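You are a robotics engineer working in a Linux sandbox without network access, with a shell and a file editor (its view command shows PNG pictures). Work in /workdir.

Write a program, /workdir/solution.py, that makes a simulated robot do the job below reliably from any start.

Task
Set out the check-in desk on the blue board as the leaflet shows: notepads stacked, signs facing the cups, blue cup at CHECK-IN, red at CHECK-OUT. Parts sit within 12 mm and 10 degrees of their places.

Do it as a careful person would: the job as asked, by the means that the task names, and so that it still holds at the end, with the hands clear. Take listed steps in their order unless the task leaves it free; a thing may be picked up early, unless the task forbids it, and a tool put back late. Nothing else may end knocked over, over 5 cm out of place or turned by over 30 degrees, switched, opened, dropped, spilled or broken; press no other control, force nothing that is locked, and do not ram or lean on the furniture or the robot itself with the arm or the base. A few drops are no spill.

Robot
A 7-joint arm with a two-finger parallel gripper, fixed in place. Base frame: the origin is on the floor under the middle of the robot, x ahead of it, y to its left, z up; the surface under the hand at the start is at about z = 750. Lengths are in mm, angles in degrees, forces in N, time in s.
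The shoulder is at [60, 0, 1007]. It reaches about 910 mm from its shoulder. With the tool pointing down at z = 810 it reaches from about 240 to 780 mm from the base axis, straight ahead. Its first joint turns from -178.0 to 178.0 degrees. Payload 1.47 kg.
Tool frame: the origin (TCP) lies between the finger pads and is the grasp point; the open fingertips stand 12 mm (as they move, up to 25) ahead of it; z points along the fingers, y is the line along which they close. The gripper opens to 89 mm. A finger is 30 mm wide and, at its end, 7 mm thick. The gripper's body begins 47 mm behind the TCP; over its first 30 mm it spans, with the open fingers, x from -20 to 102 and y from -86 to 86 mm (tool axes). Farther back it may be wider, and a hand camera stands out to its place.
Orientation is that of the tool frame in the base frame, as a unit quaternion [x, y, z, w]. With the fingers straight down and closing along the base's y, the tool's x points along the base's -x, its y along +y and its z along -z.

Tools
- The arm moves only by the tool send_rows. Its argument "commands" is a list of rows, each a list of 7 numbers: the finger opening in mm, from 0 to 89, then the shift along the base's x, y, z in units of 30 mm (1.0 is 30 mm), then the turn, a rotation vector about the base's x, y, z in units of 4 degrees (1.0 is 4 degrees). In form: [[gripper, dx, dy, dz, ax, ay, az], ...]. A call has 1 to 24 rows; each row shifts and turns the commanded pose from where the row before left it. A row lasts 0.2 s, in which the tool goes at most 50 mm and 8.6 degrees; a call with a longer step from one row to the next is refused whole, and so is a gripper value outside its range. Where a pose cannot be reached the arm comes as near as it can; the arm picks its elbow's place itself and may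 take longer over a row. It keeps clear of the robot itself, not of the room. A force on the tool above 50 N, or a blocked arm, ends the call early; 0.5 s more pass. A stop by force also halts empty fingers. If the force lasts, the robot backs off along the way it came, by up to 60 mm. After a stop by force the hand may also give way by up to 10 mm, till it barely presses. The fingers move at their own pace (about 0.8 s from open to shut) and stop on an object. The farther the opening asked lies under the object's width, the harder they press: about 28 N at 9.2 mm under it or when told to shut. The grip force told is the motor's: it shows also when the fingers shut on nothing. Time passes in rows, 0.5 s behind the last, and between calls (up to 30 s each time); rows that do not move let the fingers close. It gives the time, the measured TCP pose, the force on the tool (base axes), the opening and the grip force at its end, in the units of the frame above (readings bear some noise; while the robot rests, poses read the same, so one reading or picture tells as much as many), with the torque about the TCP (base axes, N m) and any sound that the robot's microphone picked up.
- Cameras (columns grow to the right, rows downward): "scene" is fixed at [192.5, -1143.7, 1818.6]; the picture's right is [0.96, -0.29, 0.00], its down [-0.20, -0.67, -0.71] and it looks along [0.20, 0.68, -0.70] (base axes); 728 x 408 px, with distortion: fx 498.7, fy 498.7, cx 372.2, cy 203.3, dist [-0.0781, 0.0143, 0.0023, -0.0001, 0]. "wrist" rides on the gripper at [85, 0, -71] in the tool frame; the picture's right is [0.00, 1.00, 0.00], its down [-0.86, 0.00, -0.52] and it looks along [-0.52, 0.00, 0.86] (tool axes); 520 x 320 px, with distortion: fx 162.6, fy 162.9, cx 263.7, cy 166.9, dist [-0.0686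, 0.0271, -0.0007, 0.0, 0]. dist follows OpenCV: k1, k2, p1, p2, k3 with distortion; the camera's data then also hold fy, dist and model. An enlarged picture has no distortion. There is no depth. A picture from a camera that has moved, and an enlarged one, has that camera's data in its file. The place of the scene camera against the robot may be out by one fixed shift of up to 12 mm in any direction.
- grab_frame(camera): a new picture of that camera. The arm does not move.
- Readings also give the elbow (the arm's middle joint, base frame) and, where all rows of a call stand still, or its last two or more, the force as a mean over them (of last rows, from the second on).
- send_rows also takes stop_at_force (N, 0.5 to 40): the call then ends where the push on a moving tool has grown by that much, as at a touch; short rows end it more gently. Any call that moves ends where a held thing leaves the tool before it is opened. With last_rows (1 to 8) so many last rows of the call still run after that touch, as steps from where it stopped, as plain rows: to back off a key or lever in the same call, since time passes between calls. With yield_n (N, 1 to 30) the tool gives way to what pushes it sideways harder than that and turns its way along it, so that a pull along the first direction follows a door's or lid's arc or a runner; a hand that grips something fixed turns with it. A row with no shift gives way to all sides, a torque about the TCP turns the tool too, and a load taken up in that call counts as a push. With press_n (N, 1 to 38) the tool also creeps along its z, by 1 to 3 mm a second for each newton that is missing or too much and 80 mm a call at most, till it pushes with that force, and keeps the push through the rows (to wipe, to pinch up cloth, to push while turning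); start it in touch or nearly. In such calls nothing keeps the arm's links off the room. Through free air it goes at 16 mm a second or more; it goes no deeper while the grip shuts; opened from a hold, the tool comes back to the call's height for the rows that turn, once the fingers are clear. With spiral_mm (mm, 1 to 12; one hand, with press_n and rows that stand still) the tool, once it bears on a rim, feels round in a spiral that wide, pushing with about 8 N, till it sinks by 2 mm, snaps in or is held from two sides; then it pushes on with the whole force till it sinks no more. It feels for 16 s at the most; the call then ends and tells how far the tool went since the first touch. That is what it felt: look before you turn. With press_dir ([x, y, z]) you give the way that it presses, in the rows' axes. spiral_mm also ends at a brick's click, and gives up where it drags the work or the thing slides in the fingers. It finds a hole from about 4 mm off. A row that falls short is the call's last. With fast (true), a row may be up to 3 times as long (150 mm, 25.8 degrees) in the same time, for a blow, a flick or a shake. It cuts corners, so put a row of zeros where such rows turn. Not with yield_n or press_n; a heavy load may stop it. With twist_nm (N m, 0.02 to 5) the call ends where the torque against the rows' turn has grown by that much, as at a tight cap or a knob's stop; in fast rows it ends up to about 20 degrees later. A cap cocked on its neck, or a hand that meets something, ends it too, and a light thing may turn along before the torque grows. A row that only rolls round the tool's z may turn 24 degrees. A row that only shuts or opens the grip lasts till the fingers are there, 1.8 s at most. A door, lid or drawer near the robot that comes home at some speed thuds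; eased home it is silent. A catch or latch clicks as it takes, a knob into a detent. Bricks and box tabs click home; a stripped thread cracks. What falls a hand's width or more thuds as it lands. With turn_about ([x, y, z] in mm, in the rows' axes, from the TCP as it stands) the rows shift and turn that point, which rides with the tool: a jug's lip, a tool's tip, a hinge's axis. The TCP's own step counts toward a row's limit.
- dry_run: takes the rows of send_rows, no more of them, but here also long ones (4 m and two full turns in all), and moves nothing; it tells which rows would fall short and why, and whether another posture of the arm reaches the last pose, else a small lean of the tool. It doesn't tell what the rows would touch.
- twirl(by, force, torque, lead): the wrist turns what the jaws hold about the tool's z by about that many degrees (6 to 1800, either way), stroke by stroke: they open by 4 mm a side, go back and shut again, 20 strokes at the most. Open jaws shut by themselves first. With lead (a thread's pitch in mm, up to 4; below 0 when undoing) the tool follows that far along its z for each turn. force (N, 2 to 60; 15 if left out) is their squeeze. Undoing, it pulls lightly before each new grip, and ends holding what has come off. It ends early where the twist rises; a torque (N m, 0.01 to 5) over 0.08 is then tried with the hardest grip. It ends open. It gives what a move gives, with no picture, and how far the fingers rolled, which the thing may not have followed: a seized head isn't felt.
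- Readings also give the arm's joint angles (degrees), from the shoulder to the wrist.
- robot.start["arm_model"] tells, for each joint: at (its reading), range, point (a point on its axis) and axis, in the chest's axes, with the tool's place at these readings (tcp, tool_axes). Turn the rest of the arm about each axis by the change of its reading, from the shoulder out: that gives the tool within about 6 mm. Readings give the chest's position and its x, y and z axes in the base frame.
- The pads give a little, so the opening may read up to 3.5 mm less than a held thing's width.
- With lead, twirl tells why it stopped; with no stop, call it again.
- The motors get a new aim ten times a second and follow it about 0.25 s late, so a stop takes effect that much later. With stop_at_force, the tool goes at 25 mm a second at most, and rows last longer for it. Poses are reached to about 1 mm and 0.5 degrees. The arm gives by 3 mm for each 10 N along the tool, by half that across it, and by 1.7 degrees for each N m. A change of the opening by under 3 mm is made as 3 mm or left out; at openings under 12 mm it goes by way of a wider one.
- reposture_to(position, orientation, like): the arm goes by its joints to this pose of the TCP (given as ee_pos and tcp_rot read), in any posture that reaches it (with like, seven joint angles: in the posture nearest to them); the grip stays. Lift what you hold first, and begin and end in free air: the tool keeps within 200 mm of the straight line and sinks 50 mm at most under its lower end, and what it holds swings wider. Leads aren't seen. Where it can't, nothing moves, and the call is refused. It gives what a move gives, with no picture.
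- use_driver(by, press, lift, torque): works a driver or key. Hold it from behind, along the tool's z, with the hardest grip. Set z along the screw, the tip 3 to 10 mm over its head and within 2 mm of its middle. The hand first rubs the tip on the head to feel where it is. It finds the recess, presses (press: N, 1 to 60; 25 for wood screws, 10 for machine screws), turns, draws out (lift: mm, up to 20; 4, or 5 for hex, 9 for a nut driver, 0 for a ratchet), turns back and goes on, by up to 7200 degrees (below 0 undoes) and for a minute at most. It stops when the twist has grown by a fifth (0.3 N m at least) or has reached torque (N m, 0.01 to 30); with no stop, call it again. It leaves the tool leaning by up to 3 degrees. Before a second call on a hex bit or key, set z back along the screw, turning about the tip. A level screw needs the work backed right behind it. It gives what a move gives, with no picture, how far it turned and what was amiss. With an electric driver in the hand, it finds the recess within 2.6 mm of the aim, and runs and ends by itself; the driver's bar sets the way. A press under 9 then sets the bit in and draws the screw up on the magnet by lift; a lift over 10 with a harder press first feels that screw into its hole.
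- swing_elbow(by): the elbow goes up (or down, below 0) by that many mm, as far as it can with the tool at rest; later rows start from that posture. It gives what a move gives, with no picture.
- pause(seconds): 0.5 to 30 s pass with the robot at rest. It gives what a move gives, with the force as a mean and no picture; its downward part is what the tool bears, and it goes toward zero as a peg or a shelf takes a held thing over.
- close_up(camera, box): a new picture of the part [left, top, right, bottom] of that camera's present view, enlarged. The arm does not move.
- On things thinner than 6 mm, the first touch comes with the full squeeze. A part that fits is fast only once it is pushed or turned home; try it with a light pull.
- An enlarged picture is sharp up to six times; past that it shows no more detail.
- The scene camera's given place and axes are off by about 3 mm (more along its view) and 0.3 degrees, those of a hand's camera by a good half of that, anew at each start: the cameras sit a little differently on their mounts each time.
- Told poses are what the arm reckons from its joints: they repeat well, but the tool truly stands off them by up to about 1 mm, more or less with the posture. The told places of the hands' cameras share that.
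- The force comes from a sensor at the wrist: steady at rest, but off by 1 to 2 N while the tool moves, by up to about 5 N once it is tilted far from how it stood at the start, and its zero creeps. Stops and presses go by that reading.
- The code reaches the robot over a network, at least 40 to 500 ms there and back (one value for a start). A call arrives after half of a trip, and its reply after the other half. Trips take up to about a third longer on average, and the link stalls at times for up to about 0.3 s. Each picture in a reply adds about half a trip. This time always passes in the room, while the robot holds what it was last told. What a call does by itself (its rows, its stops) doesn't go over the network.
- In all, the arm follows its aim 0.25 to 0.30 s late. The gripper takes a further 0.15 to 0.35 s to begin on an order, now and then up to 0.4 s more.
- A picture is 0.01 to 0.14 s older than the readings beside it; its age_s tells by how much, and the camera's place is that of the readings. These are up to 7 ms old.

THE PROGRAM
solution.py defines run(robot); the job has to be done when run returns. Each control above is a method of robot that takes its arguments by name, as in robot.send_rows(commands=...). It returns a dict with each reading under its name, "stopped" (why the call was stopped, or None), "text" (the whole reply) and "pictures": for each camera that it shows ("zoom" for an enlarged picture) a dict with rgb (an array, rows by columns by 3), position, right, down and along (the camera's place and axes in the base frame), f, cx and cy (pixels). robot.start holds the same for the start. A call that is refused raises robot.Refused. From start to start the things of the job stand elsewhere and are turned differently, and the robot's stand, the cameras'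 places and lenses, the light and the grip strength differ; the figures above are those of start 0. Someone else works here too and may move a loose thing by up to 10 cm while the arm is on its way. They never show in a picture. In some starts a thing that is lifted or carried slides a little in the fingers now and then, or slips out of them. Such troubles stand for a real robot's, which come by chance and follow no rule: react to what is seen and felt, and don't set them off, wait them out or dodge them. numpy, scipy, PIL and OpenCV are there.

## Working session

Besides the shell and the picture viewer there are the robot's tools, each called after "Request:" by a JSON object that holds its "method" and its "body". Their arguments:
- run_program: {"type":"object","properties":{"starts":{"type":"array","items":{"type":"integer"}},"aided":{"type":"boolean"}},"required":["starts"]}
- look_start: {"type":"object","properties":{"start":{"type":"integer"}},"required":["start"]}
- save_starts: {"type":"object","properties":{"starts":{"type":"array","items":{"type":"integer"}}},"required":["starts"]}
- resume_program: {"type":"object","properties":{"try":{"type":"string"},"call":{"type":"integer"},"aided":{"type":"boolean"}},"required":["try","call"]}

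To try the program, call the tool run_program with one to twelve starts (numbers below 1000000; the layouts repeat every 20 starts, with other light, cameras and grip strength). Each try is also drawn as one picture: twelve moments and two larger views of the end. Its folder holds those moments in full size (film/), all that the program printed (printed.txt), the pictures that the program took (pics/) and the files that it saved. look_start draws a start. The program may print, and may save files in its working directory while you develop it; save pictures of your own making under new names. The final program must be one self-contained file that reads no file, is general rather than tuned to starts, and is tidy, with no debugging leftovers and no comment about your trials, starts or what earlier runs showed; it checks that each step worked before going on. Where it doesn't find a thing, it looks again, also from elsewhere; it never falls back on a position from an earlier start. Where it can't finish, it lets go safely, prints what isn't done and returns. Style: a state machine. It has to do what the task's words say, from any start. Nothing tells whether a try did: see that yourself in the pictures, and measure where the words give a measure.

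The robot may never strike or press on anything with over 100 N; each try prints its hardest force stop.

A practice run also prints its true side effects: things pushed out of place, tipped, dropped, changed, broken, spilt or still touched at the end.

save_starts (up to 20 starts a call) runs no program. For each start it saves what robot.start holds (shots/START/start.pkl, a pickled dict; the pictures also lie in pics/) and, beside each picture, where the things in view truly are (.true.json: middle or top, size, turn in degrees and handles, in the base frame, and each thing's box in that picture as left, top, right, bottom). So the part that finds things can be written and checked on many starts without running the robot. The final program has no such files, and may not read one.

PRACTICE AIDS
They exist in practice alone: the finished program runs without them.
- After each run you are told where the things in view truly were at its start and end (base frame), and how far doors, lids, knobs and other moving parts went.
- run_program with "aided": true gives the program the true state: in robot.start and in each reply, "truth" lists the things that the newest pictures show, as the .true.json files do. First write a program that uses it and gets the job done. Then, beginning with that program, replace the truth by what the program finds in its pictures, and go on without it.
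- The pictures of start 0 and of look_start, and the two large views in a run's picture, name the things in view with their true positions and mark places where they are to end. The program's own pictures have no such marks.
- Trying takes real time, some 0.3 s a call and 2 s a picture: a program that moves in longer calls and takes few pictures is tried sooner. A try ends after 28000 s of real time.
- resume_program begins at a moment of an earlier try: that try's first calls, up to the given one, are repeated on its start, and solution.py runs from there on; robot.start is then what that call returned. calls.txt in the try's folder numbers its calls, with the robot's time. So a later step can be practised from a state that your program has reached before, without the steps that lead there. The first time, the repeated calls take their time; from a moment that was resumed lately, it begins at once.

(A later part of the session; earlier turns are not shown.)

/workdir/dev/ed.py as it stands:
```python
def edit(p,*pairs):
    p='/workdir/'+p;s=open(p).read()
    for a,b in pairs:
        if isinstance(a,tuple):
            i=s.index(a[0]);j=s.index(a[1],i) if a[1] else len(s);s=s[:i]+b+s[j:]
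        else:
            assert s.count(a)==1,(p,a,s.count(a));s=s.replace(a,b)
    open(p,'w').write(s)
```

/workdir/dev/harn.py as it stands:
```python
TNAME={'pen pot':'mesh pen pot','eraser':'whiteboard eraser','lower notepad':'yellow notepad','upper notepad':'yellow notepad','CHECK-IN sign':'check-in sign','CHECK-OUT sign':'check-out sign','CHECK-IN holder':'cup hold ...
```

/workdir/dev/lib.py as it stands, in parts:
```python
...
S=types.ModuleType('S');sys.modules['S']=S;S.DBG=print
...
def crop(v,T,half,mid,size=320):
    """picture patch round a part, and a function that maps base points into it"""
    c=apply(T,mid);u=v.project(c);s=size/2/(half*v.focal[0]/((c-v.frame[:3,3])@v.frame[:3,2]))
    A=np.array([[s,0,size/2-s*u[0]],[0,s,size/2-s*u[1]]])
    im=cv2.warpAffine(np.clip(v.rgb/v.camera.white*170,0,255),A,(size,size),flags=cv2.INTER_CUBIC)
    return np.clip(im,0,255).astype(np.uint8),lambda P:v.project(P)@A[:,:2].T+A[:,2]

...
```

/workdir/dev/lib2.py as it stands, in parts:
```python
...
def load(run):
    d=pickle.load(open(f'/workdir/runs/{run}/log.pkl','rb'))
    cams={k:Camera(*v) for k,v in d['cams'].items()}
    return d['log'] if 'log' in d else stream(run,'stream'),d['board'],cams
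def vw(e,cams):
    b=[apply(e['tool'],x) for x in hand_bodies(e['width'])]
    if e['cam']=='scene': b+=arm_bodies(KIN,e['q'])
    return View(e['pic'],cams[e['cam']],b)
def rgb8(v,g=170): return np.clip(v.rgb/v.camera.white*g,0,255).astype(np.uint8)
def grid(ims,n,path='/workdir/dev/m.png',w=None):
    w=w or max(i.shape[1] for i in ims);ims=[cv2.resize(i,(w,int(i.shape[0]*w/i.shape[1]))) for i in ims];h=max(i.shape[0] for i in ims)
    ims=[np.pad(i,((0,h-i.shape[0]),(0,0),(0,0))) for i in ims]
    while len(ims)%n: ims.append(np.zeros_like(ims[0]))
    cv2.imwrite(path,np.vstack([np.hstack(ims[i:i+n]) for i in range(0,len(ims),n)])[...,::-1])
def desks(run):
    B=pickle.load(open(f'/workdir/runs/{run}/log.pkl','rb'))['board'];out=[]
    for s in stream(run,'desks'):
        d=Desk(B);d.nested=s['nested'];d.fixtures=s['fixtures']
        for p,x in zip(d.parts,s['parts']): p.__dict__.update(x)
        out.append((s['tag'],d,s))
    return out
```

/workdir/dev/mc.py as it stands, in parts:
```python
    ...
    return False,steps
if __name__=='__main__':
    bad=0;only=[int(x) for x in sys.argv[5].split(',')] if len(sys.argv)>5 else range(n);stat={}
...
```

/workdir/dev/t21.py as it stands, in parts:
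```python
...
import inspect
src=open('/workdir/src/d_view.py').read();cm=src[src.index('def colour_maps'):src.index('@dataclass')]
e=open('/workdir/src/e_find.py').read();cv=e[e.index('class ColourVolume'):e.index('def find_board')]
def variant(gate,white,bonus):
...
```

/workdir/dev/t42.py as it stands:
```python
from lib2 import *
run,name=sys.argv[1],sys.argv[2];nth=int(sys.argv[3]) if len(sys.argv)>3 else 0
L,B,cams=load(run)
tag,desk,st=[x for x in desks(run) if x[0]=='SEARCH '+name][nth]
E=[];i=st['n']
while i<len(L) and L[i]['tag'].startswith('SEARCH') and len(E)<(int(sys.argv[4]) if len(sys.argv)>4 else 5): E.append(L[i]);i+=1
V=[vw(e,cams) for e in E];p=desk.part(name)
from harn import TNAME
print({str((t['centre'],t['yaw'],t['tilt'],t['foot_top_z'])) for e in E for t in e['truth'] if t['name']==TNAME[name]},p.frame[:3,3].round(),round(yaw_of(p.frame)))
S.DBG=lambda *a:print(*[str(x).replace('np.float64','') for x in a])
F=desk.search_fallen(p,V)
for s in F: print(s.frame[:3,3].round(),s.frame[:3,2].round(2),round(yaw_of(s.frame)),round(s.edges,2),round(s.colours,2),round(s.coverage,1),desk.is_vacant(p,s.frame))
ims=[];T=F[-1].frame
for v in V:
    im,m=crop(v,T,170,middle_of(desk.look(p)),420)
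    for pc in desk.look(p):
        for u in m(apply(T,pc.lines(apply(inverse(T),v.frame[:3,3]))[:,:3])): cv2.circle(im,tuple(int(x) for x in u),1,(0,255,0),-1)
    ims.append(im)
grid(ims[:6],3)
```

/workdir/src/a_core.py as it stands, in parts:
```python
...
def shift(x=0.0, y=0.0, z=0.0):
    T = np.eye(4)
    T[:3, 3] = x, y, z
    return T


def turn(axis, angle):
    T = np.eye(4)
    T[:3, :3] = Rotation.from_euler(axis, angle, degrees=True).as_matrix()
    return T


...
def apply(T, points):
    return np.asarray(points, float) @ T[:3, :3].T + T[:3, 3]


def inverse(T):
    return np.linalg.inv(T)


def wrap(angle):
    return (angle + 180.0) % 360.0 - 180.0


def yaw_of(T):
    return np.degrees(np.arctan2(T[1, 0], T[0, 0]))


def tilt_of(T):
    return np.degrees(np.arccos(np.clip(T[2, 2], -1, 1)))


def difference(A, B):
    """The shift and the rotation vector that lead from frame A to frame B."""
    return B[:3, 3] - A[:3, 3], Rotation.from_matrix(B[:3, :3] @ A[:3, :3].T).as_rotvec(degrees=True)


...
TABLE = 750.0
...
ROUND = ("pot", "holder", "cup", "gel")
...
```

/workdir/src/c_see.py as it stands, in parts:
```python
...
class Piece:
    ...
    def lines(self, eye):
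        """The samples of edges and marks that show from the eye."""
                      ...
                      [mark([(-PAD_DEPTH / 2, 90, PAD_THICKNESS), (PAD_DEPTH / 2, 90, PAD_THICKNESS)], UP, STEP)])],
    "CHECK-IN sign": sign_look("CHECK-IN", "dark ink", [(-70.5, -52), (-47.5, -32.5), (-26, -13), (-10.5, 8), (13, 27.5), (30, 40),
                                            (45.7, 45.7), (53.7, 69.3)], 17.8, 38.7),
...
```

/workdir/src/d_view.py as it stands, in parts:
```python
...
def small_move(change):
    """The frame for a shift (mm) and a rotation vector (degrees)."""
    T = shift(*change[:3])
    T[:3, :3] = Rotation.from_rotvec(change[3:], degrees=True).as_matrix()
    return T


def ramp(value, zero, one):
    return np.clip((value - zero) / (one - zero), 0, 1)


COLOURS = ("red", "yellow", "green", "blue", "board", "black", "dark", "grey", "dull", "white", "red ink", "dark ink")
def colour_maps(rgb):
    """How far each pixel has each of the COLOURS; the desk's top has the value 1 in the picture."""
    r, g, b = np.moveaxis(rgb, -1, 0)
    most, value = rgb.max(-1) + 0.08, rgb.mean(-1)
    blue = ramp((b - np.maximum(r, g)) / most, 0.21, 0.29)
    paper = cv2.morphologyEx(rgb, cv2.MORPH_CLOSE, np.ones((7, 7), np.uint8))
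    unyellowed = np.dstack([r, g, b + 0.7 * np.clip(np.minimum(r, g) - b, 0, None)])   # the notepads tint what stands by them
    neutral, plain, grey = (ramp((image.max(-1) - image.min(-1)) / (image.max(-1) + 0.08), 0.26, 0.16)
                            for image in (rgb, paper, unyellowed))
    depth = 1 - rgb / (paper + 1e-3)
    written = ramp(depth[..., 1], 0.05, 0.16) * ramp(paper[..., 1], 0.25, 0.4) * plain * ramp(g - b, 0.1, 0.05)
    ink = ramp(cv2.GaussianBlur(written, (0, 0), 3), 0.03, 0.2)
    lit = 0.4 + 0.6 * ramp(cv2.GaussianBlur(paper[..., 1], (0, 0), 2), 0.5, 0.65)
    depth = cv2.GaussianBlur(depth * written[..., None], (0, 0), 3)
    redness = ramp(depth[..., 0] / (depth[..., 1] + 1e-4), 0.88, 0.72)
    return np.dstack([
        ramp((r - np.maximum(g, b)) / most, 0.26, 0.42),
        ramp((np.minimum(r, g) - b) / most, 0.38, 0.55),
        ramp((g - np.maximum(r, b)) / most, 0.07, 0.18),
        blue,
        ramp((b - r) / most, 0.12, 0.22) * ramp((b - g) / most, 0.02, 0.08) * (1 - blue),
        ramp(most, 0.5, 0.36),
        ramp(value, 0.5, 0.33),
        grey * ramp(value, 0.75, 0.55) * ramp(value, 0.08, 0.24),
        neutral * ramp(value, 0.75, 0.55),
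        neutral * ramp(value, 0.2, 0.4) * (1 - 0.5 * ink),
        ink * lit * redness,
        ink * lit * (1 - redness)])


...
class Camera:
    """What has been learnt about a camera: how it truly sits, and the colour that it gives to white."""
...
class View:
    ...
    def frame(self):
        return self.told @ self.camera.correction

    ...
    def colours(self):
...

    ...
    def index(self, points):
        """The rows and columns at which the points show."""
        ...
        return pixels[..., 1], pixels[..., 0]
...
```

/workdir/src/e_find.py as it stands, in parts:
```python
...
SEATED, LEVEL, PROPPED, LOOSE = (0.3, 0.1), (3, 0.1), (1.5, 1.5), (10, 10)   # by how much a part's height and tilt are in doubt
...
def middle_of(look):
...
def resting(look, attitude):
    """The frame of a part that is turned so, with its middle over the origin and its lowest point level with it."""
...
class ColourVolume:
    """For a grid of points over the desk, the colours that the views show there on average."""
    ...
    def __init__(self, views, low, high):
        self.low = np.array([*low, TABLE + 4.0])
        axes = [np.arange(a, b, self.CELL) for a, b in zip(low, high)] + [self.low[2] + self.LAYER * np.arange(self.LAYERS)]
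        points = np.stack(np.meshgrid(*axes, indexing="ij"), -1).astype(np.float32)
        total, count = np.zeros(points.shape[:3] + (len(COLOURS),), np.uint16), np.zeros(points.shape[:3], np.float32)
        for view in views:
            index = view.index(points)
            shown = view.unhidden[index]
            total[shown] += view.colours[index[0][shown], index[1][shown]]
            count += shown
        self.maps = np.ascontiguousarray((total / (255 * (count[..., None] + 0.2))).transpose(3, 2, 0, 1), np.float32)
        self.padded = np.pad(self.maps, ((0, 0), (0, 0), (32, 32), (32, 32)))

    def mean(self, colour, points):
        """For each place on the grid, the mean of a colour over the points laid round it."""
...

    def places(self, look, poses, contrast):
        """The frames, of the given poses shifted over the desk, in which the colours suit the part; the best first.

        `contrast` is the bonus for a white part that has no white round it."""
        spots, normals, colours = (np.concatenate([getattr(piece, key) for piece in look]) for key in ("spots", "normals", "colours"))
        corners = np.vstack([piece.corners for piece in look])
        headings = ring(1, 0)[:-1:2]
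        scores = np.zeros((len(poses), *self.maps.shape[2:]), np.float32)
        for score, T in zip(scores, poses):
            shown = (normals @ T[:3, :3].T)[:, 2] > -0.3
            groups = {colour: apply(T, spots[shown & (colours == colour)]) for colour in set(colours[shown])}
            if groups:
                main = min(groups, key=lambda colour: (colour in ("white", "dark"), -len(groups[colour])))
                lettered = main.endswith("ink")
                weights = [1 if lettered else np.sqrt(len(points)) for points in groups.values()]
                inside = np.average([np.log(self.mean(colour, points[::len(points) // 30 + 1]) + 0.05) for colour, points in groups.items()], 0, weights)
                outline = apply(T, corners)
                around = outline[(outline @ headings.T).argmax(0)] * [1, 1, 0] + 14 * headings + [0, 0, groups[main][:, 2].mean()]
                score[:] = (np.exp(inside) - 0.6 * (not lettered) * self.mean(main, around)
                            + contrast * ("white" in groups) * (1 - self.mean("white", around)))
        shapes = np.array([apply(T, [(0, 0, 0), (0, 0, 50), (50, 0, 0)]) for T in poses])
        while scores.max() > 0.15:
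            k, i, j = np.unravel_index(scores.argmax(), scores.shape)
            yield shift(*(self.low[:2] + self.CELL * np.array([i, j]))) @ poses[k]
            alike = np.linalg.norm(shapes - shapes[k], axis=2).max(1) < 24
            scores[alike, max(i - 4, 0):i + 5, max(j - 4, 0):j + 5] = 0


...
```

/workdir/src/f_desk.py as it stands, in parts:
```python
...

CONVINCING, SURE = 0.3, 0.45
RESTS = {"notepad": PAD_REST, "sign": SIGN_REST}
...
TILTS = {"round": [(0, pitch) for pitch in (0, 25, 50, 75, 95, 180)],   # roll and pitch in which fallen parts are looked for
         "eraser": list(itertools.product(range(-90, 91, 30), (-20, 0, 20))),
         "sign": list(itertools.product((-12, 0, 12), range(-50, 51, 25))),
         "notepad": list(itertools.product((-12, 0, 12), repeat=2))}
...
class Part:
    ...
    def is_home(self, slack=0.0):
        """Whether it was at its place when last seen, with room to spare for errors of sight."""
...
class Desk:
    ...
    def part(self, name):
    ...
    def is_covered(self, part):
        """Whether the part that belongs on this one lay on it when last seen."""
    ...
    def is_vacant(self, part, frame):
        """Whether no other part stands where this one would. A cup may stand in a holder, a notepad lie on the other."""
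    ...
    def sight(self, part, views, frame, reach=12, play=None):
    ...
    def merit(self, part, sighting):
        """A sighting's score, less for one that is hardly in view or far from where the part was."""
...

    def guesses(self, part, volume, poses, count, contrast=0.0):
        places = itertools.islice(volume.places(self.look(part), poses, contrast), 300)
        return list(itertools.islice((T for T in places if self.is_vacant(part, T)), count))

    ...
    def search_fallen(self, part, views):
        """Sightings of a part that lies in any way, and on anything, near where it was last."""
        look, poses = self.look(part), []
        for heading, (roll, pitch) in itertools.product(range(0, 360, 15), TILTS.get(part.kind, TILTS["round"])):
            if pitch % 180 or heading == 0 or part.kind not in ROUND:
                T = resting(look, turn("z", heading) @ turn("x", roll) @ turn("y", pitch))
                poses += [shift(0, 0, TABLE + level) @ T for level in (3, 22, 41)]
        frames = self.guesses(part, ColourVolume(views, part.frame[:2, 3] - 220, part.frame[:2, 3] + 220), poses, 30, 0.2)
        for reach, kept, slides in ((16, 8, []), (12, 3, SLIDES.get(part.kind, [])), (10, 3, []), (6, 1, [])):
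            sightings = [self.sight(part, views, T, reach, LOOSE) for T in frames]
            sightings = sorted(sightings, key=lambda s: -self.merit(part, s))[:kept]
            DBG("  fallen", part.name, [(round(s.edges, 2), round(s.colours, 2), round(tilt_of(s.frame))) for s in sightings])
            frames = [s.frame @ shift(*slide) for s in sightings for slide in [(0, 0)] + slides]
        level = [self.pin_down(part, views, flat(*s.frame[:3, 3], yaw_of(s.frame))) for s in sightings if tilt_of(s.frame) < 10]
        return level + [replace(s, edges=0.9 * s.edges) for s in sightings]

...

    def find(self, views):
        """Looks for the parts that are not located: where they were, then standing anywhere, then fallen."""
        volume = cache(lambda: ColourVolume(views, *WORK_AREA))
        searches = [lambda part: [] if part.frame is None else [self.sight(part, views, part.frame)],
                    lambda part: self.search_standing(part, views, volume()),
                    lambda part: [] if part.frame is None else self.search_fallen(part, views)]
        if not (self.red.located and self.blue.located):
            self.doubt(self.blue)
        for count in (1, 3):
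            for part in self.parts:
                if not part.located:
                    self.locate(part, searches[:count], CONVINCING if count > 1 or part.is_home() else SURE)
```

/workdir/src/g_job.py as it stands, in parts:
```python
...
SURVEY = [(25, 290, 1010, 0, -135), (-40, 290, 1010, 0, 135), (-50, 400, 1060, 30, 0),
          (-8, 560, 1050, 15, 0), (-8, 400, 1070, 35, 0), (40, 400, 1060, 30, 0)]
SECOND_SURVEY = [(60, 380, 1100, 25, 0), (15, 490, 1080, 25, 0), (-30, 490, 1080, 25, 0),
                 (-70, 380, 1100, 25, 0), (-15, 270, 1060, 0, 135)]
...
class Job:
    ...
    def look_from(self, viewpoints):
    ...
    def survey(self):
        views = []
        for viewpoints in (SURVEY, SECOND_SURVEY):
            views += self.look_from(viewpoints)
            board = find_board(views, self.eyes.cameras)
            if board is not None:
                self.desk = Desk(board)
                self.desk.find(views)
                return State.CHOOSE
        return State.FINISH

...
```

View /workdir/dev/m.png

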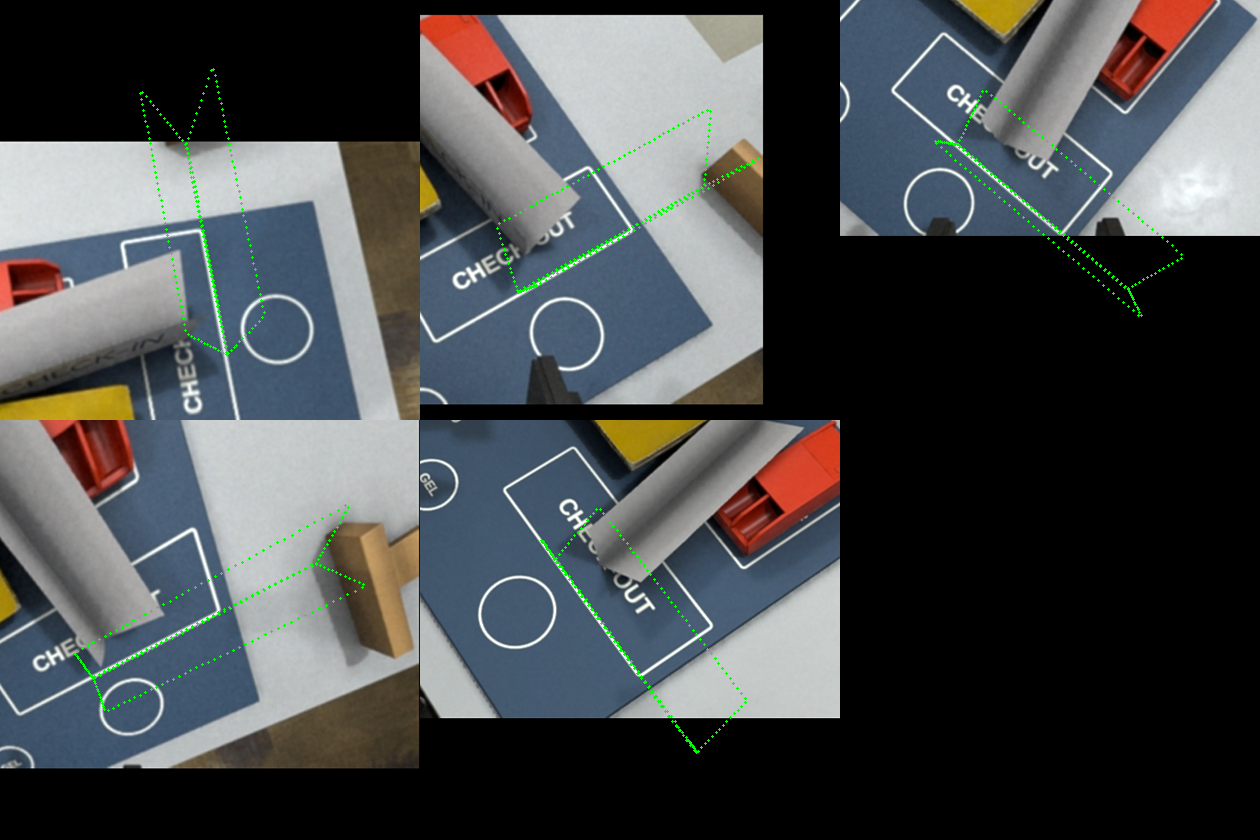

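```bash
cd /workdir/dev && cat > t43.py <<'EOF'
exec(open('t42.py').read().split('F=desk')[0])
look=desk.look(p)
T=shift(492,-262,756)@resting(look,turn('z',-80)@turn('y',-42))
for r in(16,10,6):
    s=desk.sight(p,V,T,r,LOOSE);T=s.frame;print(T[:3,3].round(),T[:3,2].round(2),round(yaw_of(T)),round(s.edges,2),round(s.colours,2),round(s.coverage,1),desk.is_vacant(p,T))
poses=[]
for heading,(roll,pitch) in itertools.product(range(0,360,15),TILTS['sign']):
    R=resting(look,turn("z",heading)@turn("x",roll)@turn("y",pitch));poses+=[shift(0,0,TABLE+l)@R for l in(3,22,41)]
vol=ColourVolume(V,p.frame[:2,3]-220,p.frame[:2,3]+220)
G=desk.guesses(p,vol,poses,200,0.2)
for i,g in enumerate(G):
    m,sp=difference(T,g);m=apply(g,middle_of(look))-apply(T,middle_of(look))
    if i<12 or(np.linalg.norm(m)<50 and np.linalg.norm(sp)<40): print(i,g[:3,3].round(),g[:3,2].round(2),round(yaw_of(g)),m.round(),round(np.linalg.norm(sp)))
v=V[3];C=v.colours
grid([rgb8(V[0]),rgb8(v)]+[np.dstack([w.colours[...,COLOURS.index(c)] for c in('red ink','white','dark ink')]) for w in(V[0],v)],2)
EOF
OMP_NUM_THREADS=1 python3 t43.py 023_start129 'CHECK-IN sign'; cat /tmp/m2.txt
```

```text
{'([492.0, -262.0, 779.0], -170.0, 42, [756.0, 801.0])'} [ 460. -229.  756.] -52
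[ 493. -259.  781.] [-0.13  0.69  0.71] -80 0.37 0.84 4.7 True
[ 492. -259.  781.] [-0.13  0.69  0.71] -80 0.37 0.85 4.7 True
[ 492. -259.  781.] [-0.14  0.7   0.7 ] -80 0.36 0.86 4.7 True
0 [ 678. -156.  838.] [-0.77 -0.13  0.63] 166 [171.  84.  55.] 136
1 [ 673. -186.  838.] [-0.77 -0.13  0.63] 166 [166.  54.  55.] 136
2 [ 654. -171.  838.] [ 0.71 -0.33  0.63] -1 [181.  64.  55.] 117
3 [ 671. -141.  838.] [-0.71  0.33  0.63] 179 [166. 109.  55.] 130
4 [ 642. -132.  819.] [ 0.77 -0.07  0.63] -29 [171. 109.  36.] 106
5 [ 423. -229.  779.] [-0.77  0.    0.64] 0 [-84.  14.  -4.] 80
6 [ 420. -234.  767.] [-0.42  0.    0.91] 0 [-79.   9.  -9.] 82
7 [ 649. -201.  838.] [ 0.71 -0.33  0.63] -1 [176.  34.  55.] 117
8 [ 654. -141.  838.] [ 0.71 -0.33  0.63] -1 [181.  94.  55.] 117
9 [ 673. -211.  838.] [-0.77 -0.13  0.63] 166 [166.  29.  55.] 136
10 [ 423. -254.  779.] [-0.77  0.    0.64] 0 [-84. -11.  -4.] 80
11 [ 433. -268.  819.] [ 0.33 -0.71  0.63] 91 [-49. -41.  36.] 176
53 [ 495. -271.  779.] [-0.2   0.74  0.64] -75 [  1. -11.  -4.] 6
80 [ 440. -266.  779.] [0.   0.77 0.64] -90 [-49.  -6.  -4.] 11
93 [ 498. -268.  767.] [-0.11  0.41  0.91] -75 [  6. -16.  -9.] 21
133 [ 520. -266.  779.] [-0.2   0.74  0.64] -75 [26. -6. -4.] 6
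13 130 eraser FAIL [ -1. 389.  12.] y0 -101 tilt 0 axis 0 [] 0
```

View /workdir/dev/m.png

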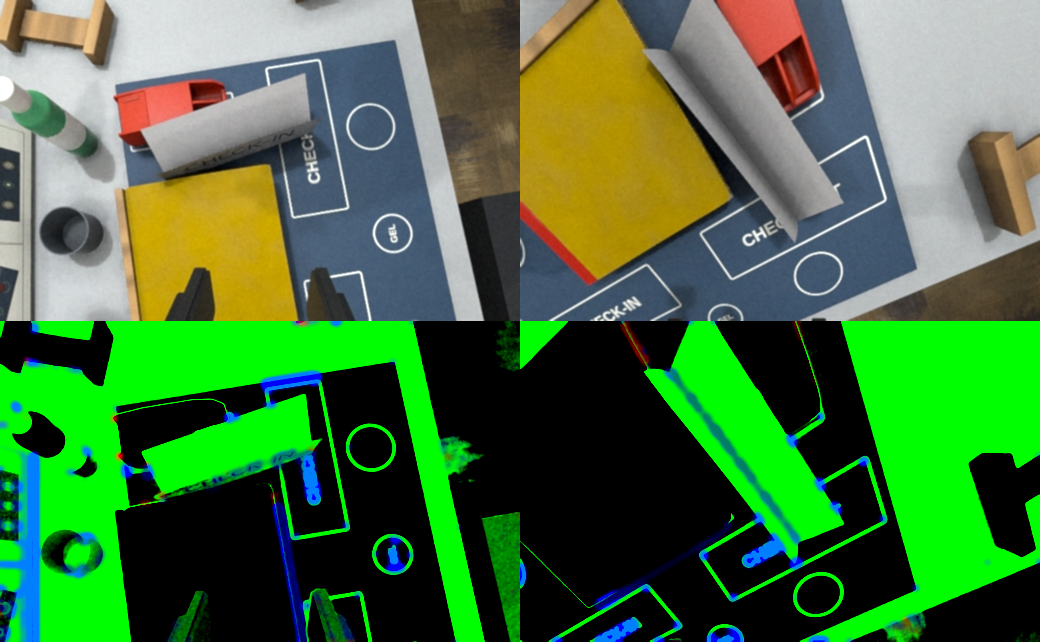

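```bash
cd /workdir/dev && cat > t44.py <<'EOF'
"""python3 t44.py kinds part/of : replay first searches after drops"""
from lib2 import *
from harn import TNAME
kinds=sys.argv[1].split(',');k,n=map(int,sys.argv[2].split('/'))
S.DBG=lambda *a:None
def mid_err(desk,p,tr):
    c=apply(p.frame,np.vstack([pc.corners for pc in desk.look(p)]));m=apply(p.frame,middle_of(desk.look(p))*(1,1,p.kind!='sign'))
    t=min(tr,key=lambda t:np.linalg.norm(np.subtract(t['centre'][:2],m[:2])))
    return np.linalg.norm(np.subtract(t['centre'][:2],m[:2])),t['tilt']
cnt=0;res=[]
for run in sorted(os.path.basename(os.path.dirname(f)) for f in glob.glob('/workdir/runs/0*/desks.pkl')):
    if not os.path.exists(f'/workdir/runs/{run}/log.pkl') or run[:3] in('021','022','028'): continue
    D=desks(run);L=None;seen=[]
    for tag,desk,st in D:
        p=desk.part(tag[7:])
        if not tag.startswith('SEARCH') or p is None or p.located or (p.kind not in kinds and 'all' not in kinds) or st['n'] is None: continue
        if L is None: L,B,cams=load(run)
        E=[];i=st['n']
        while i<len(L) and L[i]['tag'].startswith('SEARCH') and len(E)<5:
            E.append(L[i]);i+=1
            if E[-1]['cam']=='scene': break
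        tr=[t for e in E for t in e['truth'] if t['name']==TNAME[p.name]]
        if not tr: continue
        t=min(tr,key=lambda t:np.linalg.norm(t['centre'][:2]-p.frame[:2,3]));key=(p.name,tuple(np.round(t['centre'],-1)),t['tilt']//10)
        if key in seen or np.linalg.norm(t['centre'][:2]-p.frame[:2,3])>230: continue
        seen.append(key);cnt+=1
        if cnt%n!=k: continue
        V=[vw(e,cams) for e in E]
        for o in desk.parts:
            if o.located and not desk.is_covered(o) and np.linalg.norm((o.frame-p.frame)[:2,3])<170: o.located=False
        log=[];S.DBG=lambda *a:log.append(a) if a[0]=='  found?' and a[1]==p.name else None
        t0=time.time();desk.find(V)
        e,tt=mid_err(desk,p,tr) if p.located else(np.nan,t['tilt'])
        ok=p.located and e<12 and abs(tilt_of(p.frame)-tt)<12;res.append(ok)
        if not ok or tt>8 and len(sys.argv)>3 or log[-1][3][2]*log[-1][3][3]<0.36: print(run,p.name,'ok' if ok else 'WRONG' if p.located else 'MISS','tilt',tt,round(tilt_of(p.frame)),'err',round(e,1),log[-1][3] and np.array(log[-1][3][2:5]),round(time.time()-t0),flush=True)
print(sum(res),'of',len(res))
EOF
cat /tmp/m2.txt; OMP_NUM_THREADS=1 timeout 570 python3 t44.py sign 0/1 v
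```

```text
13 130 eraser FAIL [ -1. 389.  12.] y0 -101 tilt 0 axis 0 [] 0
019_start100 CHECK-IN sign MISS tilt 19 0 err nan [0.35 0.98 3.3 ] 19
019_start101 CHECK-OUT sign MISS tilt 25 0 err nan [0.3  0.88 1.4 ] 10
019_start103 CHECK-IN sign ok tilt 17 20 err 1.6 [0.53 0.95 4.9 ] 14
020_start118 CHECK-OUT sign ok tilt 3 3 err 1.0 [0.43 0.81 4.6 ] 16
020_start119 CHECK-OUT sign ok tilt 27 27 err 0.7 [0.44 0.92 4.5 ] 17
023_start123 CHECK-IN sign ok tilt 36 39 err 2.1 [0.44 0.93 4.8 ] 11
023_start123 CHECK-OUT sign MISS tilt 22 0 err nan [0.14 0.93 2.5 ] 9
023_start125 CHECK-OUT sign ok tilt 23 27 err 0.5 [0.34 0.9  4.4 ] 10
023_start126 CHECK-IN sign ok tilt 16 19 err 1.7 [0.4 0.9 4.5] 14
023_start127 CHECK-IN sign ok tilt 20 20 err 0.9 [0.5  0.95 4.9 ] 14
023_start129 CHECK-IN sign MISS tilt 42 0 err nan [0.38 0.77 2.2 ] 14
023_start130 CHECK-IN sign ok tilt 18 20 err 0.6 [0.48 0.94 4.9 ] 11
023_start130 CHECK-OUT sign ok tilt 14 13 err 0.6 [0.59 0.94 4.6 ] 14
023_start131 CHECK-IN sign ok tilt 26 29 err 1.2 [0.54 0.83 4.5 ] 17
26 of 30
```

```bash
cd /workdir && cat > /tmp/e.py <<'EOF'
import sys;sys.path.insert(0,'dev')
from ed import edit
edit('src/d_view.py',
(''' * plain * ramp(g - b, 0.1, 0.05)
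''',''' * plain * ramp(g - b, 0.1, 0.05) * ramp(b - r, 0.1, 0.05)
'''))
edit('src/e_find.py',
('(count[..., None] + 0.2)','(count[..., None] + 0.5)'),
('''            shown = (normals @ T[:3, :3].T)[:, 2] > -0.3
''','''            shown = (normals @ T[:3, :3].T)[:, 2] > np.where(np.char.endswith(colours, "ink"), 0.2, -0.3)
'''))
EOF
python3 /tmp/e.py; cd dev; export OMP_NUM_THREADS=1; cat /tmp/m2.txt; (timeout 570 python3 t44.py sign 0/2 v > /tmp/a.txt & timeout 570 python3 t44.py sign 1/2 v > /tmp/b.txt; wait); cat /tmp/a.txt /tmp/b.txt
```

```text
13 130 eraser FAIL [ -1. 389.  12.] y0 -101 tilt 0 axis 0 [] 0
29 130 eraser FAIL [114. 134.  26.] y0 -101 tilt 90 axis 88 [] 0
019_start101 CHECK-OUT sign MISS tilt 25 0 err nan [0.22 0.85 4.1 ] 11
020_start119 CHECK-OUT sign MISS tilt 27 0 err nan [0.19 0.72 4.8 ] 23
023_start123 CHECK-IN sign ok tilt 36 39 err 2.1 [0.44 0.93 4.8 ] 12
023_start126 CHECK-IN sign MISS tilt 16 0 err nan [0.22 0.82 4.9 ] 16
023_start129 CHECK-IN sign MISS tilt 42 0 err nan [0.33 0.86 4.7 ] 16
023_start130 CHECK-IN sign ok tilt 18 20 err 0.6 [0.48 0.96 4.9 ] 12
023_start131 CHECK-IN sign MISS tilt 26 0 err nan [0.3  0.72 4.2 ] 17
10 of 15
019_start100 CHECK-IN sign MISS tilt 19 0 err nan [0.35 0.98 3.3 ] 16
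019_start103 CHECK-IN sign ok tilt 17 20 err 1.6 [0.53 0.96 4.9 ] 14
020_start118 CHECK-OUT sign MISS tilt 3 0 err nan [0.35 0.79 4.6 ] 15
023_start123 CHECK-OUT sign MISS tilt 22 0 err nan [0.26 0.63 4.1 ] 11
023_start125 CHECK-OUT sign MISS tilt 23 0 err nan [0.17 0.86 3.  ] 11
023_start127 CHECK-IN sign ok tilt 20 20 err 1.1 [0.5  0.95 4.9 ] 14
023_start130 CHECK-OUT sign ok tilt 14 13 err 0.6 [0.59 0.94 4.6 ] 15
11 of 15
```

```bash
cd /workdir/dev && pkill -f mc.py; cat > t45.py <<'EOF'
"""builds cases.pkl: views and true pose of every tilted part after a drop"""
src=open('t44.py').read()
head,body=src.split("        log=[];S.DBG")[0],None
exec(head.replace("kinds=sys.argv[1].split(',');k,n=map(int,sys.argv[2].split('/'))","kinds=['all'];k,n=0,1;CASES=[]")+'''
        if t['tilt']<3: continue
        if p.kind=='cup': desk.nested=False
        look=desk.look(p);best=None
        for az in range(0,360,30):
            a=np.radians(az);R=small_move(np.r_[0,0,0,t['tilt']*np.cos(a),t['tilt']*np.sin(a),0])
            if p.kind not in ROUND:
                yaw=t['yaw']+90*(p.kind!='eraser');R=turn('z',yaw)@R
            T=shift(*t['centre'][:2],t['foot_top_z'][0])@resting(look,R);s=desk.sight(p,V,T,14,LOOSE)
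            if np.linalg.norm(apply(s.frame,middle_of(look))[:2]-t['centre'][:2])<25 and(best is None or s.score>best.score): best=s
        if best is None: continue
        for r in(10,6): best=desk.sight(p,V,best.frame,r,LOOSE)
        print(len(CASES),run,p.name,t['tilt'],round(tilt_of(best.frame)),round(best.edges,2),round(best.colours,2),round(best.coverage,1),flush=True)
        for e in E: e['truth']=None
        CASES.append(dict(run=run,name=p.name,E=E,cams={c:(v.correction,v.white) for c,v in cams.items()},board=desk.board,nested=desk.nested,fixtures=desk.fixtures,parts=[dict(o.__dict__) for o in desk.parts],T=best.frame,score=best.score))
pickle.dump(CASES,open('cases.pkl','wb'))
''')
EOF
OMP_NUM_THREADS=1 timeout 570 python3 t45.py; ls -la cases.pkl
```

```text
0 015_start70 pen pot 20 21 0.5 1.0 5.0
1 015_start72 lower notepad 20 20 0.71 0.97 4.9
2 019_start100 CHECK-IN sign 19 21 0.43 0.94 4.9
3 019_start101 CHECK-OUT sign 25 28 0.36 0.78 4.7
4 019_start102 hand gel 11 11 0.59 0.84 4.7
5 019_start103 CHECK-IN sign 17 20 0.58 0.96 4.9
6 019_start103 CHECK-OUT sign 3 2 0.61 0.94 4.7
7 019_start104 blue cup 83 82 0.61 0.99 3.6
8 019_start104 blue cup 83 82 0.59 0.99 3.5
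9 019_start105 blue cup 83 82 0.6 0.99 3.5
10 019_start106 CHECK-IN holder 86 86 0.44 0.67 5.0
11 019_start107 red cup 83 83 0.67 0.98 3.4
12 019_start108 CHECK-OUT holder 34 33 0.52 0.97 5.0
13 019_start109 CHECK-IN holder 180 178 0.69 0.99 4.8
14 019_start109 hand gel 90 91 0.61 0.98 3.7
15 019_start109 hand gel 90 91 0.62 0.97 3.7
16 019_start110 CHECK-IN holder 86 87 0.47 0.63 5.0
17 019_start111 CHECK-OUT holder 86 86 0.66 0.8 4.8
18 020_start112 CHECK-OUT holder 17 17 0.54 0.97 5.0
19 020_start113 CHECK-IN holder 86 90 0.56 0.83 4.8
20 020_start113 CHECK-OUT holder 15 15 0.58 0.98 5.0
21 020_start115 eraser 90 92 0.52 0.93 4.8
22 020_start116 CHECK-IN holder 40 39 0.52 0.99 4.0
23 020_start117 CHECK-IN holder 60 59 0.65 0.95 5.0
24 020_start117 CHECK-OUT holder 15 16 0.58 0.95 5.0
25 020_start118 CHECK-OUT sign 3 3 0.46 0.81 4.7
26 020_start118 CHECK-OUT holder 4 3 0.53 0.79 5.0
27 020_start119 CHECK-OUT sign 27 27 0.49 0.92 4.5
28 020_start119 CHECK-IN holder 14 14 0.61 0.98 4.0
29 023_start120 hand gel 90 91 0.65 0.96 4.6
30 023_start123 CHECK-IN sign 36 41 0.49 0.93 4.8
31 023_start123 CHECK-OUT sign 22 21 0.37 0.83 4.4
32 023_start123 hand gel 90 90 0.61 0.93 4.7
33 023_start124 eraser 65 66 0.61 0.98 4.9
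34 023_start124 CHECK-OUT sign 3 2 0.59 0.93 4.8
35 023_start125 CHECK-OUT sign 23 23 0.37 0.88 4.7
36 023_start126 CHECK-IN sign 16 19 0.44 0.9 4.5
37 023_start127 CHECK-IN sign 20 20 0.55 0.95 4.9
38 023_start127 blue cup 10 9 0.59 0.44 4.0
39 023_start128 CHECK-OUT holder 86 86 0.68 0.74 5.0
40 023_start128 red cup 72 72 0.65 0.99 3.5
41 023_start129 CHECK-IN sign 42 46 0.36 0.86 4.8
42 023_start129 CHECK-OUT holder 27 26 0.51 0.98 5.0
43 023_start130 CHECK-IN sign 18 20 0.53 0.96 4.9
44 023_start130 CHECK-OUT sign 14 13 0.65 0.94 4.6
45 023_start131 CHECK-IN sign 26 29 0.6 0.84 4.5
46 023_start131 CHECK-OUT holder 57 57 0.64 0.9 5.0
47 023_start131 red cup 83 83 0.54 0.98 4.2
-rw-r--r-- 1 agent agent 135074486 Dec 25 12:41 cases.pkl
```

```bash
cd /workdir/dev && cat > t46.py <<'EOF'
from lib2 import *
S.DBG=lambda *a:None
def cases(kinds=None):
    for i,c in enumerate(pickle.load(open('/workdir/dev/cases.pkl','rb'))):
        d=Desk(c['board']);d.nested=c['nested'];d.fixtures=c['fixtures']
        for p,x in zip(d.parts,c['parts']): p.__dict__.update(x)
        p=d.part(c['name'])
        if kinds and p.kind not in kinds: continue
        for o in d.parts:
            if o.frame is not None and o is not p and not(o.kind==p.kind=='cup'): o.located=True
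        cams={k:Camera(*v) for k,v in c['cams'].items()}
        yield i,d,p,[vw(e,cams) for e in c['E']],c['T']
def near(d,p,g,T,dist=25,ang=25):
    m=middle_of(d.look(p));a=np.degrees(np.arccos(np.clip(g[:3,2]@T[:3,2],-1,1))) if p.kind in ROUND else np.linalg.norm(difference(g,T)[1])
    return np.linalg.norm(apply(g,m)-apply(T,m))<dist and a<ang
def poses_of(d,p):
    look,poses=d.look(p),[]
    for heading,(roll,pitch) in itertools.product(range(0,360,15),TILTS.get(p.kind,TILTS["round"])):
        if pitch%180 or heading==0 or p.kind not in ROUND:
            T=resting(look,turn("z",heading)@turn("x",roll)@turn("y",pitch));poses+=[shift(0,0,TABLE+l)@T for l in(3,22,41)]
    return poses
def variant(*subs):
    for f in('d_view','e_find'):
        t=open(f'/workdir/src/{f}.py').read()
        for a,b in subs: t=t.replace(a,b)
        exec(t,S.__dict__)
    globals().update({k:v for k,v in S.__dict__.items() if not k.startswith('__')})
    import lib2;lib2.View=S.View
def ranks(kinds,contrast=0.2):
    out=[]
    for i,d,p,V,T in cases(kinds):
        G=d.guesses(p,S.ColourVolume(V,p.frame[:2,3]-220,p.frame[:2,3]+220),poses_of(d,p),99,contrast)
        out.append(next((k for k,g in enumerate(G) if near(d,p,g,T)),99))
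    return out
if __name__=='__main__':
    INK=(' * ramp(b - r, 0.1, 0.05)','');CNT=('+ 0.5))','+ 0.2))');SH=('np.where(np.char.endswith(colours, "ink"), 0.2, -0.3)','-0.3');NO=(SH[0],SH[0].replace('0.2','2'))
    for name,subs in list(dict(old=(INK,CNT,SH),new=(),noink=(INK,),nocnt=(CNT,),nosh=(SH,),white=(NO,)).items())[int(sys.argv[1])::2]:
        variant(*subs);print(name,ranks(['sign']),flush=True)
EOF
export OMP_NUM_THREADS=1; (timeout 570 python3 t46.py 0 > /tmp/a.txt 2>&1 & timeout 570 python3 t46.py 1 > /tmp/b.txt 2>&1; wait); cat /tmp/a.txt /tmp/b.txt
```

```text
old [12, 88, 0, 0, 0, 5, 0, 99, 0, 49, 9, 2, 53, 1, 0, 1]
noink [99, 99, 3, 0, 48, 99, 2, 99, 0, 99, 99, 11, 1, 3, 0, 99]
nosh [11, 78, 0, 0, 0, 4, 0, 75, 0, 48, 10, 2, 19, 1, 0, 0]
new [99, 99, 3, 0, 49, 99, 2, 99, 0, 99, 99, 10, 1, 3, 0, 99]
nocnt [99, 99, 3, 0, 68, 99, 2, 99, 0, 99, 99, 16, 1, 4, 0, 99]
white [99, 99, 5, 14, 99, 99, 6, 99, 16, 99, 99, 13, 4, 4, 99, 99]
```

```bash
cd /workdir && sed -i 's/ > np.where(np.char.endswith(colours, "ink"), 0.2, -0.3)/ > -0.3/' src/e_find.py && cd dev && cat > t47.py <<'EOF'
from t46 import *
for i,d,p,V,T in cases():
    m=apply(T,middle_of(d.look(p)));R=turn('z',-yaw_of(T))@T
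    print(p.kind,round(np.linalg.norm((m-p.frame[:3,3])[:2])),*([round(wrap(yaw_of(T)-yaw_of(p.frame))),Rotation.from_matrix(T[:3,:3]).as_euler('ZXY',degrees=True)[1:].round()] if p.kind not in ROUND else [round(tilt_of(T))]),round(min(apply(T,pc.corners)[:,2].min() for pc in d.look(p))-750),end=' | ')
EOF
python3 t47.py
```

```text
pot 55 21 6 | notepad 54 -2 [-1. 20.] -1 | sign 49 -5 [  0. -21.] 1 | sign 56 6 [  1. -28.] -1 | gel 29 11 42 | sign 5 -13 [ 13. -15.] 5 | sign 22 0 [1. 2.] 43 | cup 50 82 4 | cup 53 82 4 | cup 58 82 5 | holder 26 86 8 | cup 64 83 3 | holder 25 33 7 | holder 118 178 -1 | gel 11 91 7 | gel 48 91 7 | holder 18 87 10 | holder 50 86 8 | holder 9 17 6 | holder 26 90 6 | holder 29 15 6 | eraser 113 25 [-87. 136.] -1 | holder 11 39 6 | holder 33 59 0 | holder 40 16 11 | sign 46 19 [ 3. -1.] -1 | holder 37 3 44 | sign 56 -3 [-27.  -0.] -1 | holder 34 14 11 | gel 86 91 -1 | sign 29 -8 [  0. -41.] 3 | sign 46 5 [  0. -21.] 1 | gel 46 90 1 | eraser 51 -12 [  1. -66.] 4 | sign 6 0 [1. 1.] 44 | sign 46 4 [  0. -23.] 2 | sign 44 -4 [ -2. -19.] -1 | sign 6 1 [  9. -19.] 8 | cup 41 9 51 | holder 56 86 8 | cup 166 72 -22 | sign 32 -28 [  1. -46.] 6 | holder 37 26 6 | sign 4 -13 [ 14. -15.] 6 | sign 20 -3 [-10.   9.] 6 | sign 12 -19 [ 12. -27.] 6 | holder 41 57 7 | cup 52 83 -7 | 
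```

```bash
cd /workdir && cat > /tmp/e.py <<'EOF'
import sys;sys.path.insert(0,'dev')
from ed import edit
edit('src/e_find.py',
('''    def places(self, look, poses, contrast):
        """The frames, of the given poses shifted over the desk, in which the colours suit the part; the best first.

        `contrast` is the bonus for a white part that has no white round it."""''',
'''    def places(self, look, poses, near=None):
        """The frames, of the given poses shifted over the desk, in which the colours suit the part; the best first.

        Given a point that it should be `near`, that counts too, as does a white part having no white round it."""'''),
('''                            + contrast * ("white" in groups) * (1 - self.mean("white", around)))
''','''                            + 0.2 * (near is not None and "white" in groups) * (1 - self.mean("white", around)))
        if near is not None:
            cells = self.low[:2] + self.CELL * np.moveaxis(np.indices(scores.shape[1:]), 0, -1)
            scores *= 1 - 0.4 * ramp(np.linalg.norm(cells - near, axis=-1), 60, 260)
'''))
edit('src/f_desk.py',
('''    def guesses(self, part, volume, poses, count, contrast=0.0):
        places = itertools.islice(volume.places(self.look(part), poses, contrast), 300)''',
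'''    def guesses(self, part, volume, poses, count, near=None):
        places = itertools.islice(volume.places(self.look(part), poses, near), 300)'''),
('''        look, poses = self.look(part), []
        for heading, (roll, pitch) in itertools.product(range(0, 360, 15), TILTS.get(part.kind, TILTS["round"])):''',
'''        look, last, poses = self.look(part), part.frame[:2, 3], []
        headings = yaw_of(part.frame) + np.arange(-48, 49, 12) if part.kind in RESTS else range(0, 360, 15)
        for heading, (roll, pitch) in itertools.product(headings, TILTS.get(part.kind, TILTS["round"])):'''),
('ColourVolume(views, part.frame[:2, 3] - 220, part.frame[:2, 3] + 220), poses, 30, 0.2)','ColourVolume(views, last - 220, last + 220), poses, 30, last)'),
('''list(itertools.product((-12, 0, 12), range(-50, 51, 25)))''','''list(itertools.product(range(-24, 25, 12), range(-66, 45, 22)))'''),
('''    def find(self, views):''','''    def find(self, views, needed=CONVINCING):'''),
('CONVINCING if count > 1 or part.is_home() else SURE','needed if count > 1 else CONVINCING if part.is_home() else SURE'),
('CONVINCING, SURE = 0.3, 0.45','POSSIBLE, CONVINCING, SURE = 0.2, 0.3, 0.45'),
)
edit('src/g_job.py',
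('''        for viewpoints in (SURVEY, SECOND_SURVEY):
            if not all(part.located for part in missing):
                views += self.look_from(viewpoints)
                desk.find(views)
''','''        for viewpoints, needed in ((SURVEY, CONVINCING), (SECOND_SURVEY, POSSIBLE)):
            if not all(part.located for part in missing):
                views += self.look_from(viewpoints)
                desk.find(views, needed)
'''))
edit('dev/t46.py',
('itertools.product(range(0,360,15),','itertools.product(yaw_of(p.frame)+np.arange(-48,49,12) if p.kind in RESTS else range(0,360,15),'),
('poses_of(d,p),99,contrast)','poses_of(d,p),99,p.frame[:2,3])'))
EOF
python3 /tmp/e.py; cd dev; export OMP_NUM_THREADS=1; python3 -c "
from t46 import *
print(ranks(['sign']))" & python3 -c "
from t46 import *
print(ranks(['pot','cup','gel','holder','eraser','notepad']))"; wait
```

```text
[4, 99, 0, 0, 0, 0, 20, 99, 0, 99, 7, 1, 0, 0, 0, 22]
[19, 0, 4, 0, 0, 0, 2, 3, 16, 0, 0, 0, 1, 1, 8, 2, 10, 99, 5, 0, 99, 5, 3, 4, 7, 99, 45, 2, 99, 99, 0, 13]
```

```bash
cd /workdir/dev; cat > t48.py <<'EOF'
from t46 import *
k,n=map(int,sys.argv[1].split('/'));only=[int(x) for x in sys.argv[2].split(',')] if len(sys.argv)>2 else None;ok=[]
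for i,d,p,V,T in cases():
    if i%n!=k or only and i not in only: continue
    t0=time.time();F=d.search_fallen(p,V);s=max(F,key=lambda s:d.merit(p,s));g=near(d,p,s.frame,T,6,10);ok.append(g)
    if not g or d.merit(p,s)<0.33: print(i,p.name,g,round(d.merit(p,s),2),round(tilt_of(T)),round(tilt_of(s.frame)),(apply(s.frame,middle_of(d.look(p)))-apply(T,middle_of(d.look(p)))).round(),round(time.time()-t0),flush=True)
print(sum(ok),len(ok))
EOF
export OMP_NUM_THREADS=1; (timeout 570 python3 t48.py 0/2 > /tmp/a.txt 2>&1 & timeout 570 python3 t48.py 1/2 > /tmp/b.txt 2>&1; wait); cat /tmp/a.txt /tmp/b.txt
```

```text
2 CHECK-IN sign False 0.24 21 16 [-1.  8. -7.] 6
12 CHECK-OUT holder False 0.22 33 67 [-10.  -1.   9.] 3
16 CHECK-IN holder False 0.41 87 86 [-1.  2. -2.] 3
22 CHECK-IN holder False 0.27 39 153 [-0.  2.  3.] 2
24 CHECK-OUT holder False 0.23 16 94 [-14.   3.  32.] 2
28 CHECK-IN holder False 0.33 14 75 [ 1. -1.  3.] 2
38 blue cup True 0.24 9 9 [-0. -0. -0.] 5
42 CHECK-OUT holder False 0.29 26 111 [-7. -1.  5.] 3
17 24
3 CHECK-OUT sign False 0.17 28 62 [12.  9.  9.] 6
31 CHECK-OUT sign False 0.25 21 54 [ 28.  -2. -24.] 5
33 eraser False 0.15 66 73 [ -2. -38.  30.] 4
35 CHECK-OUT sign False 0.23 23 51 [ 63. -11. -21.] 5
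41 CHECK-IN sign True 0.28 46 45 [ 0. -0.  0.] 6
20 24
```

```bash
cd /workdir/dev; cat > t49.py <<'EOF'
from t46 import *
only=[int(x) for x in sys.argv[1].split(',')];ims=[]
for i,d,p,V,T in cases():
    if i not in only: continue
    s=d.sight(p,V,T,6,LOOSE);print(i,'true merit',round(d.merit(p,s),2),round(s.edges,2),round(s.colours,2),d.is_vacant(p,s.frame),end=' ')
    G=d.guesses(p,S.ColourVolume(V,p.frame[:2,3]-220,p.frame[:2,3]+220),poses_of(d,p),30,p.frame[:2,3])
    m=middle_of(d.look(p));R=[]
    for k,g in enumerate(G):
        if near(d,p,g,T,30,35):
            s=d.sight(p,V,g,16,LOOSE);R.append((k,int(np.linalg.norm(apply(g,m)-apply(T,m))),round(tilt_of(g)),round(float(s.score),2),bool(near(d,p,s.frame,T,6,10))))
    print(R)
    for v in(V[0],V[-2]):
        im,mp=crop(v,T,130 if p.kind in('sign','eraser') else 60,m,260)
        for pc in d.look(p):
            for u in mp(apply(T,pc.lines(apply(inverse(T),v.frame[:3,3]))[::2,:3])): cv2.circle(im,tuple(int(x) for x in u),0,(0,255,0),-1)
        ims.append(im)
grid(ims,6)
EOF
OMP_NUM_THREADS=1 python3 t49.py 2,3,12,22,24,28,31,33,35,42
```

```text
2 true merit 0.4 0.43 0.94 True [(4, 15, 0, 0.17, False), (13, 14, 0, 0.25, False)]
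3 true merit 0.33 0.39 0.83 True []
12 true merit 0.0 0.55 0.97 False [(0, 4, 0, 0.24, False), (5, 13, 25, 0.31, True), (6, 13, 25, 0.31, False), (16, 20, 50, 0.54, True), (27, 26, 25, 0.28, False)]
22 true merit 0.0 0.53 0.99 False [(5, 13, 25, 0.51, True), (6, 12, 25, 0.46, True)]
24 true merit 0.0 0.59 0.95 False [(0, 5, 25, 0.5, True), (24, 27, 0, 0.23, False)]
28 true merit 0.0 0.63 0.98 False [(3, 14, 0, 0.6, True), (4, 4, 25, 0.6, True), (5, 9, 25, 0.37, False), (9, 25, 0, 0.51, True), (14, 26, 0, 0.39, False)]
31 true merit 0.33 0.38 0.86 True []
33 true merit 0.6 0.61 0.98 True []
35 true merit 0.34 0.38 0.89 True []
42 true merit 0.0 0.52 0.98 False []
```

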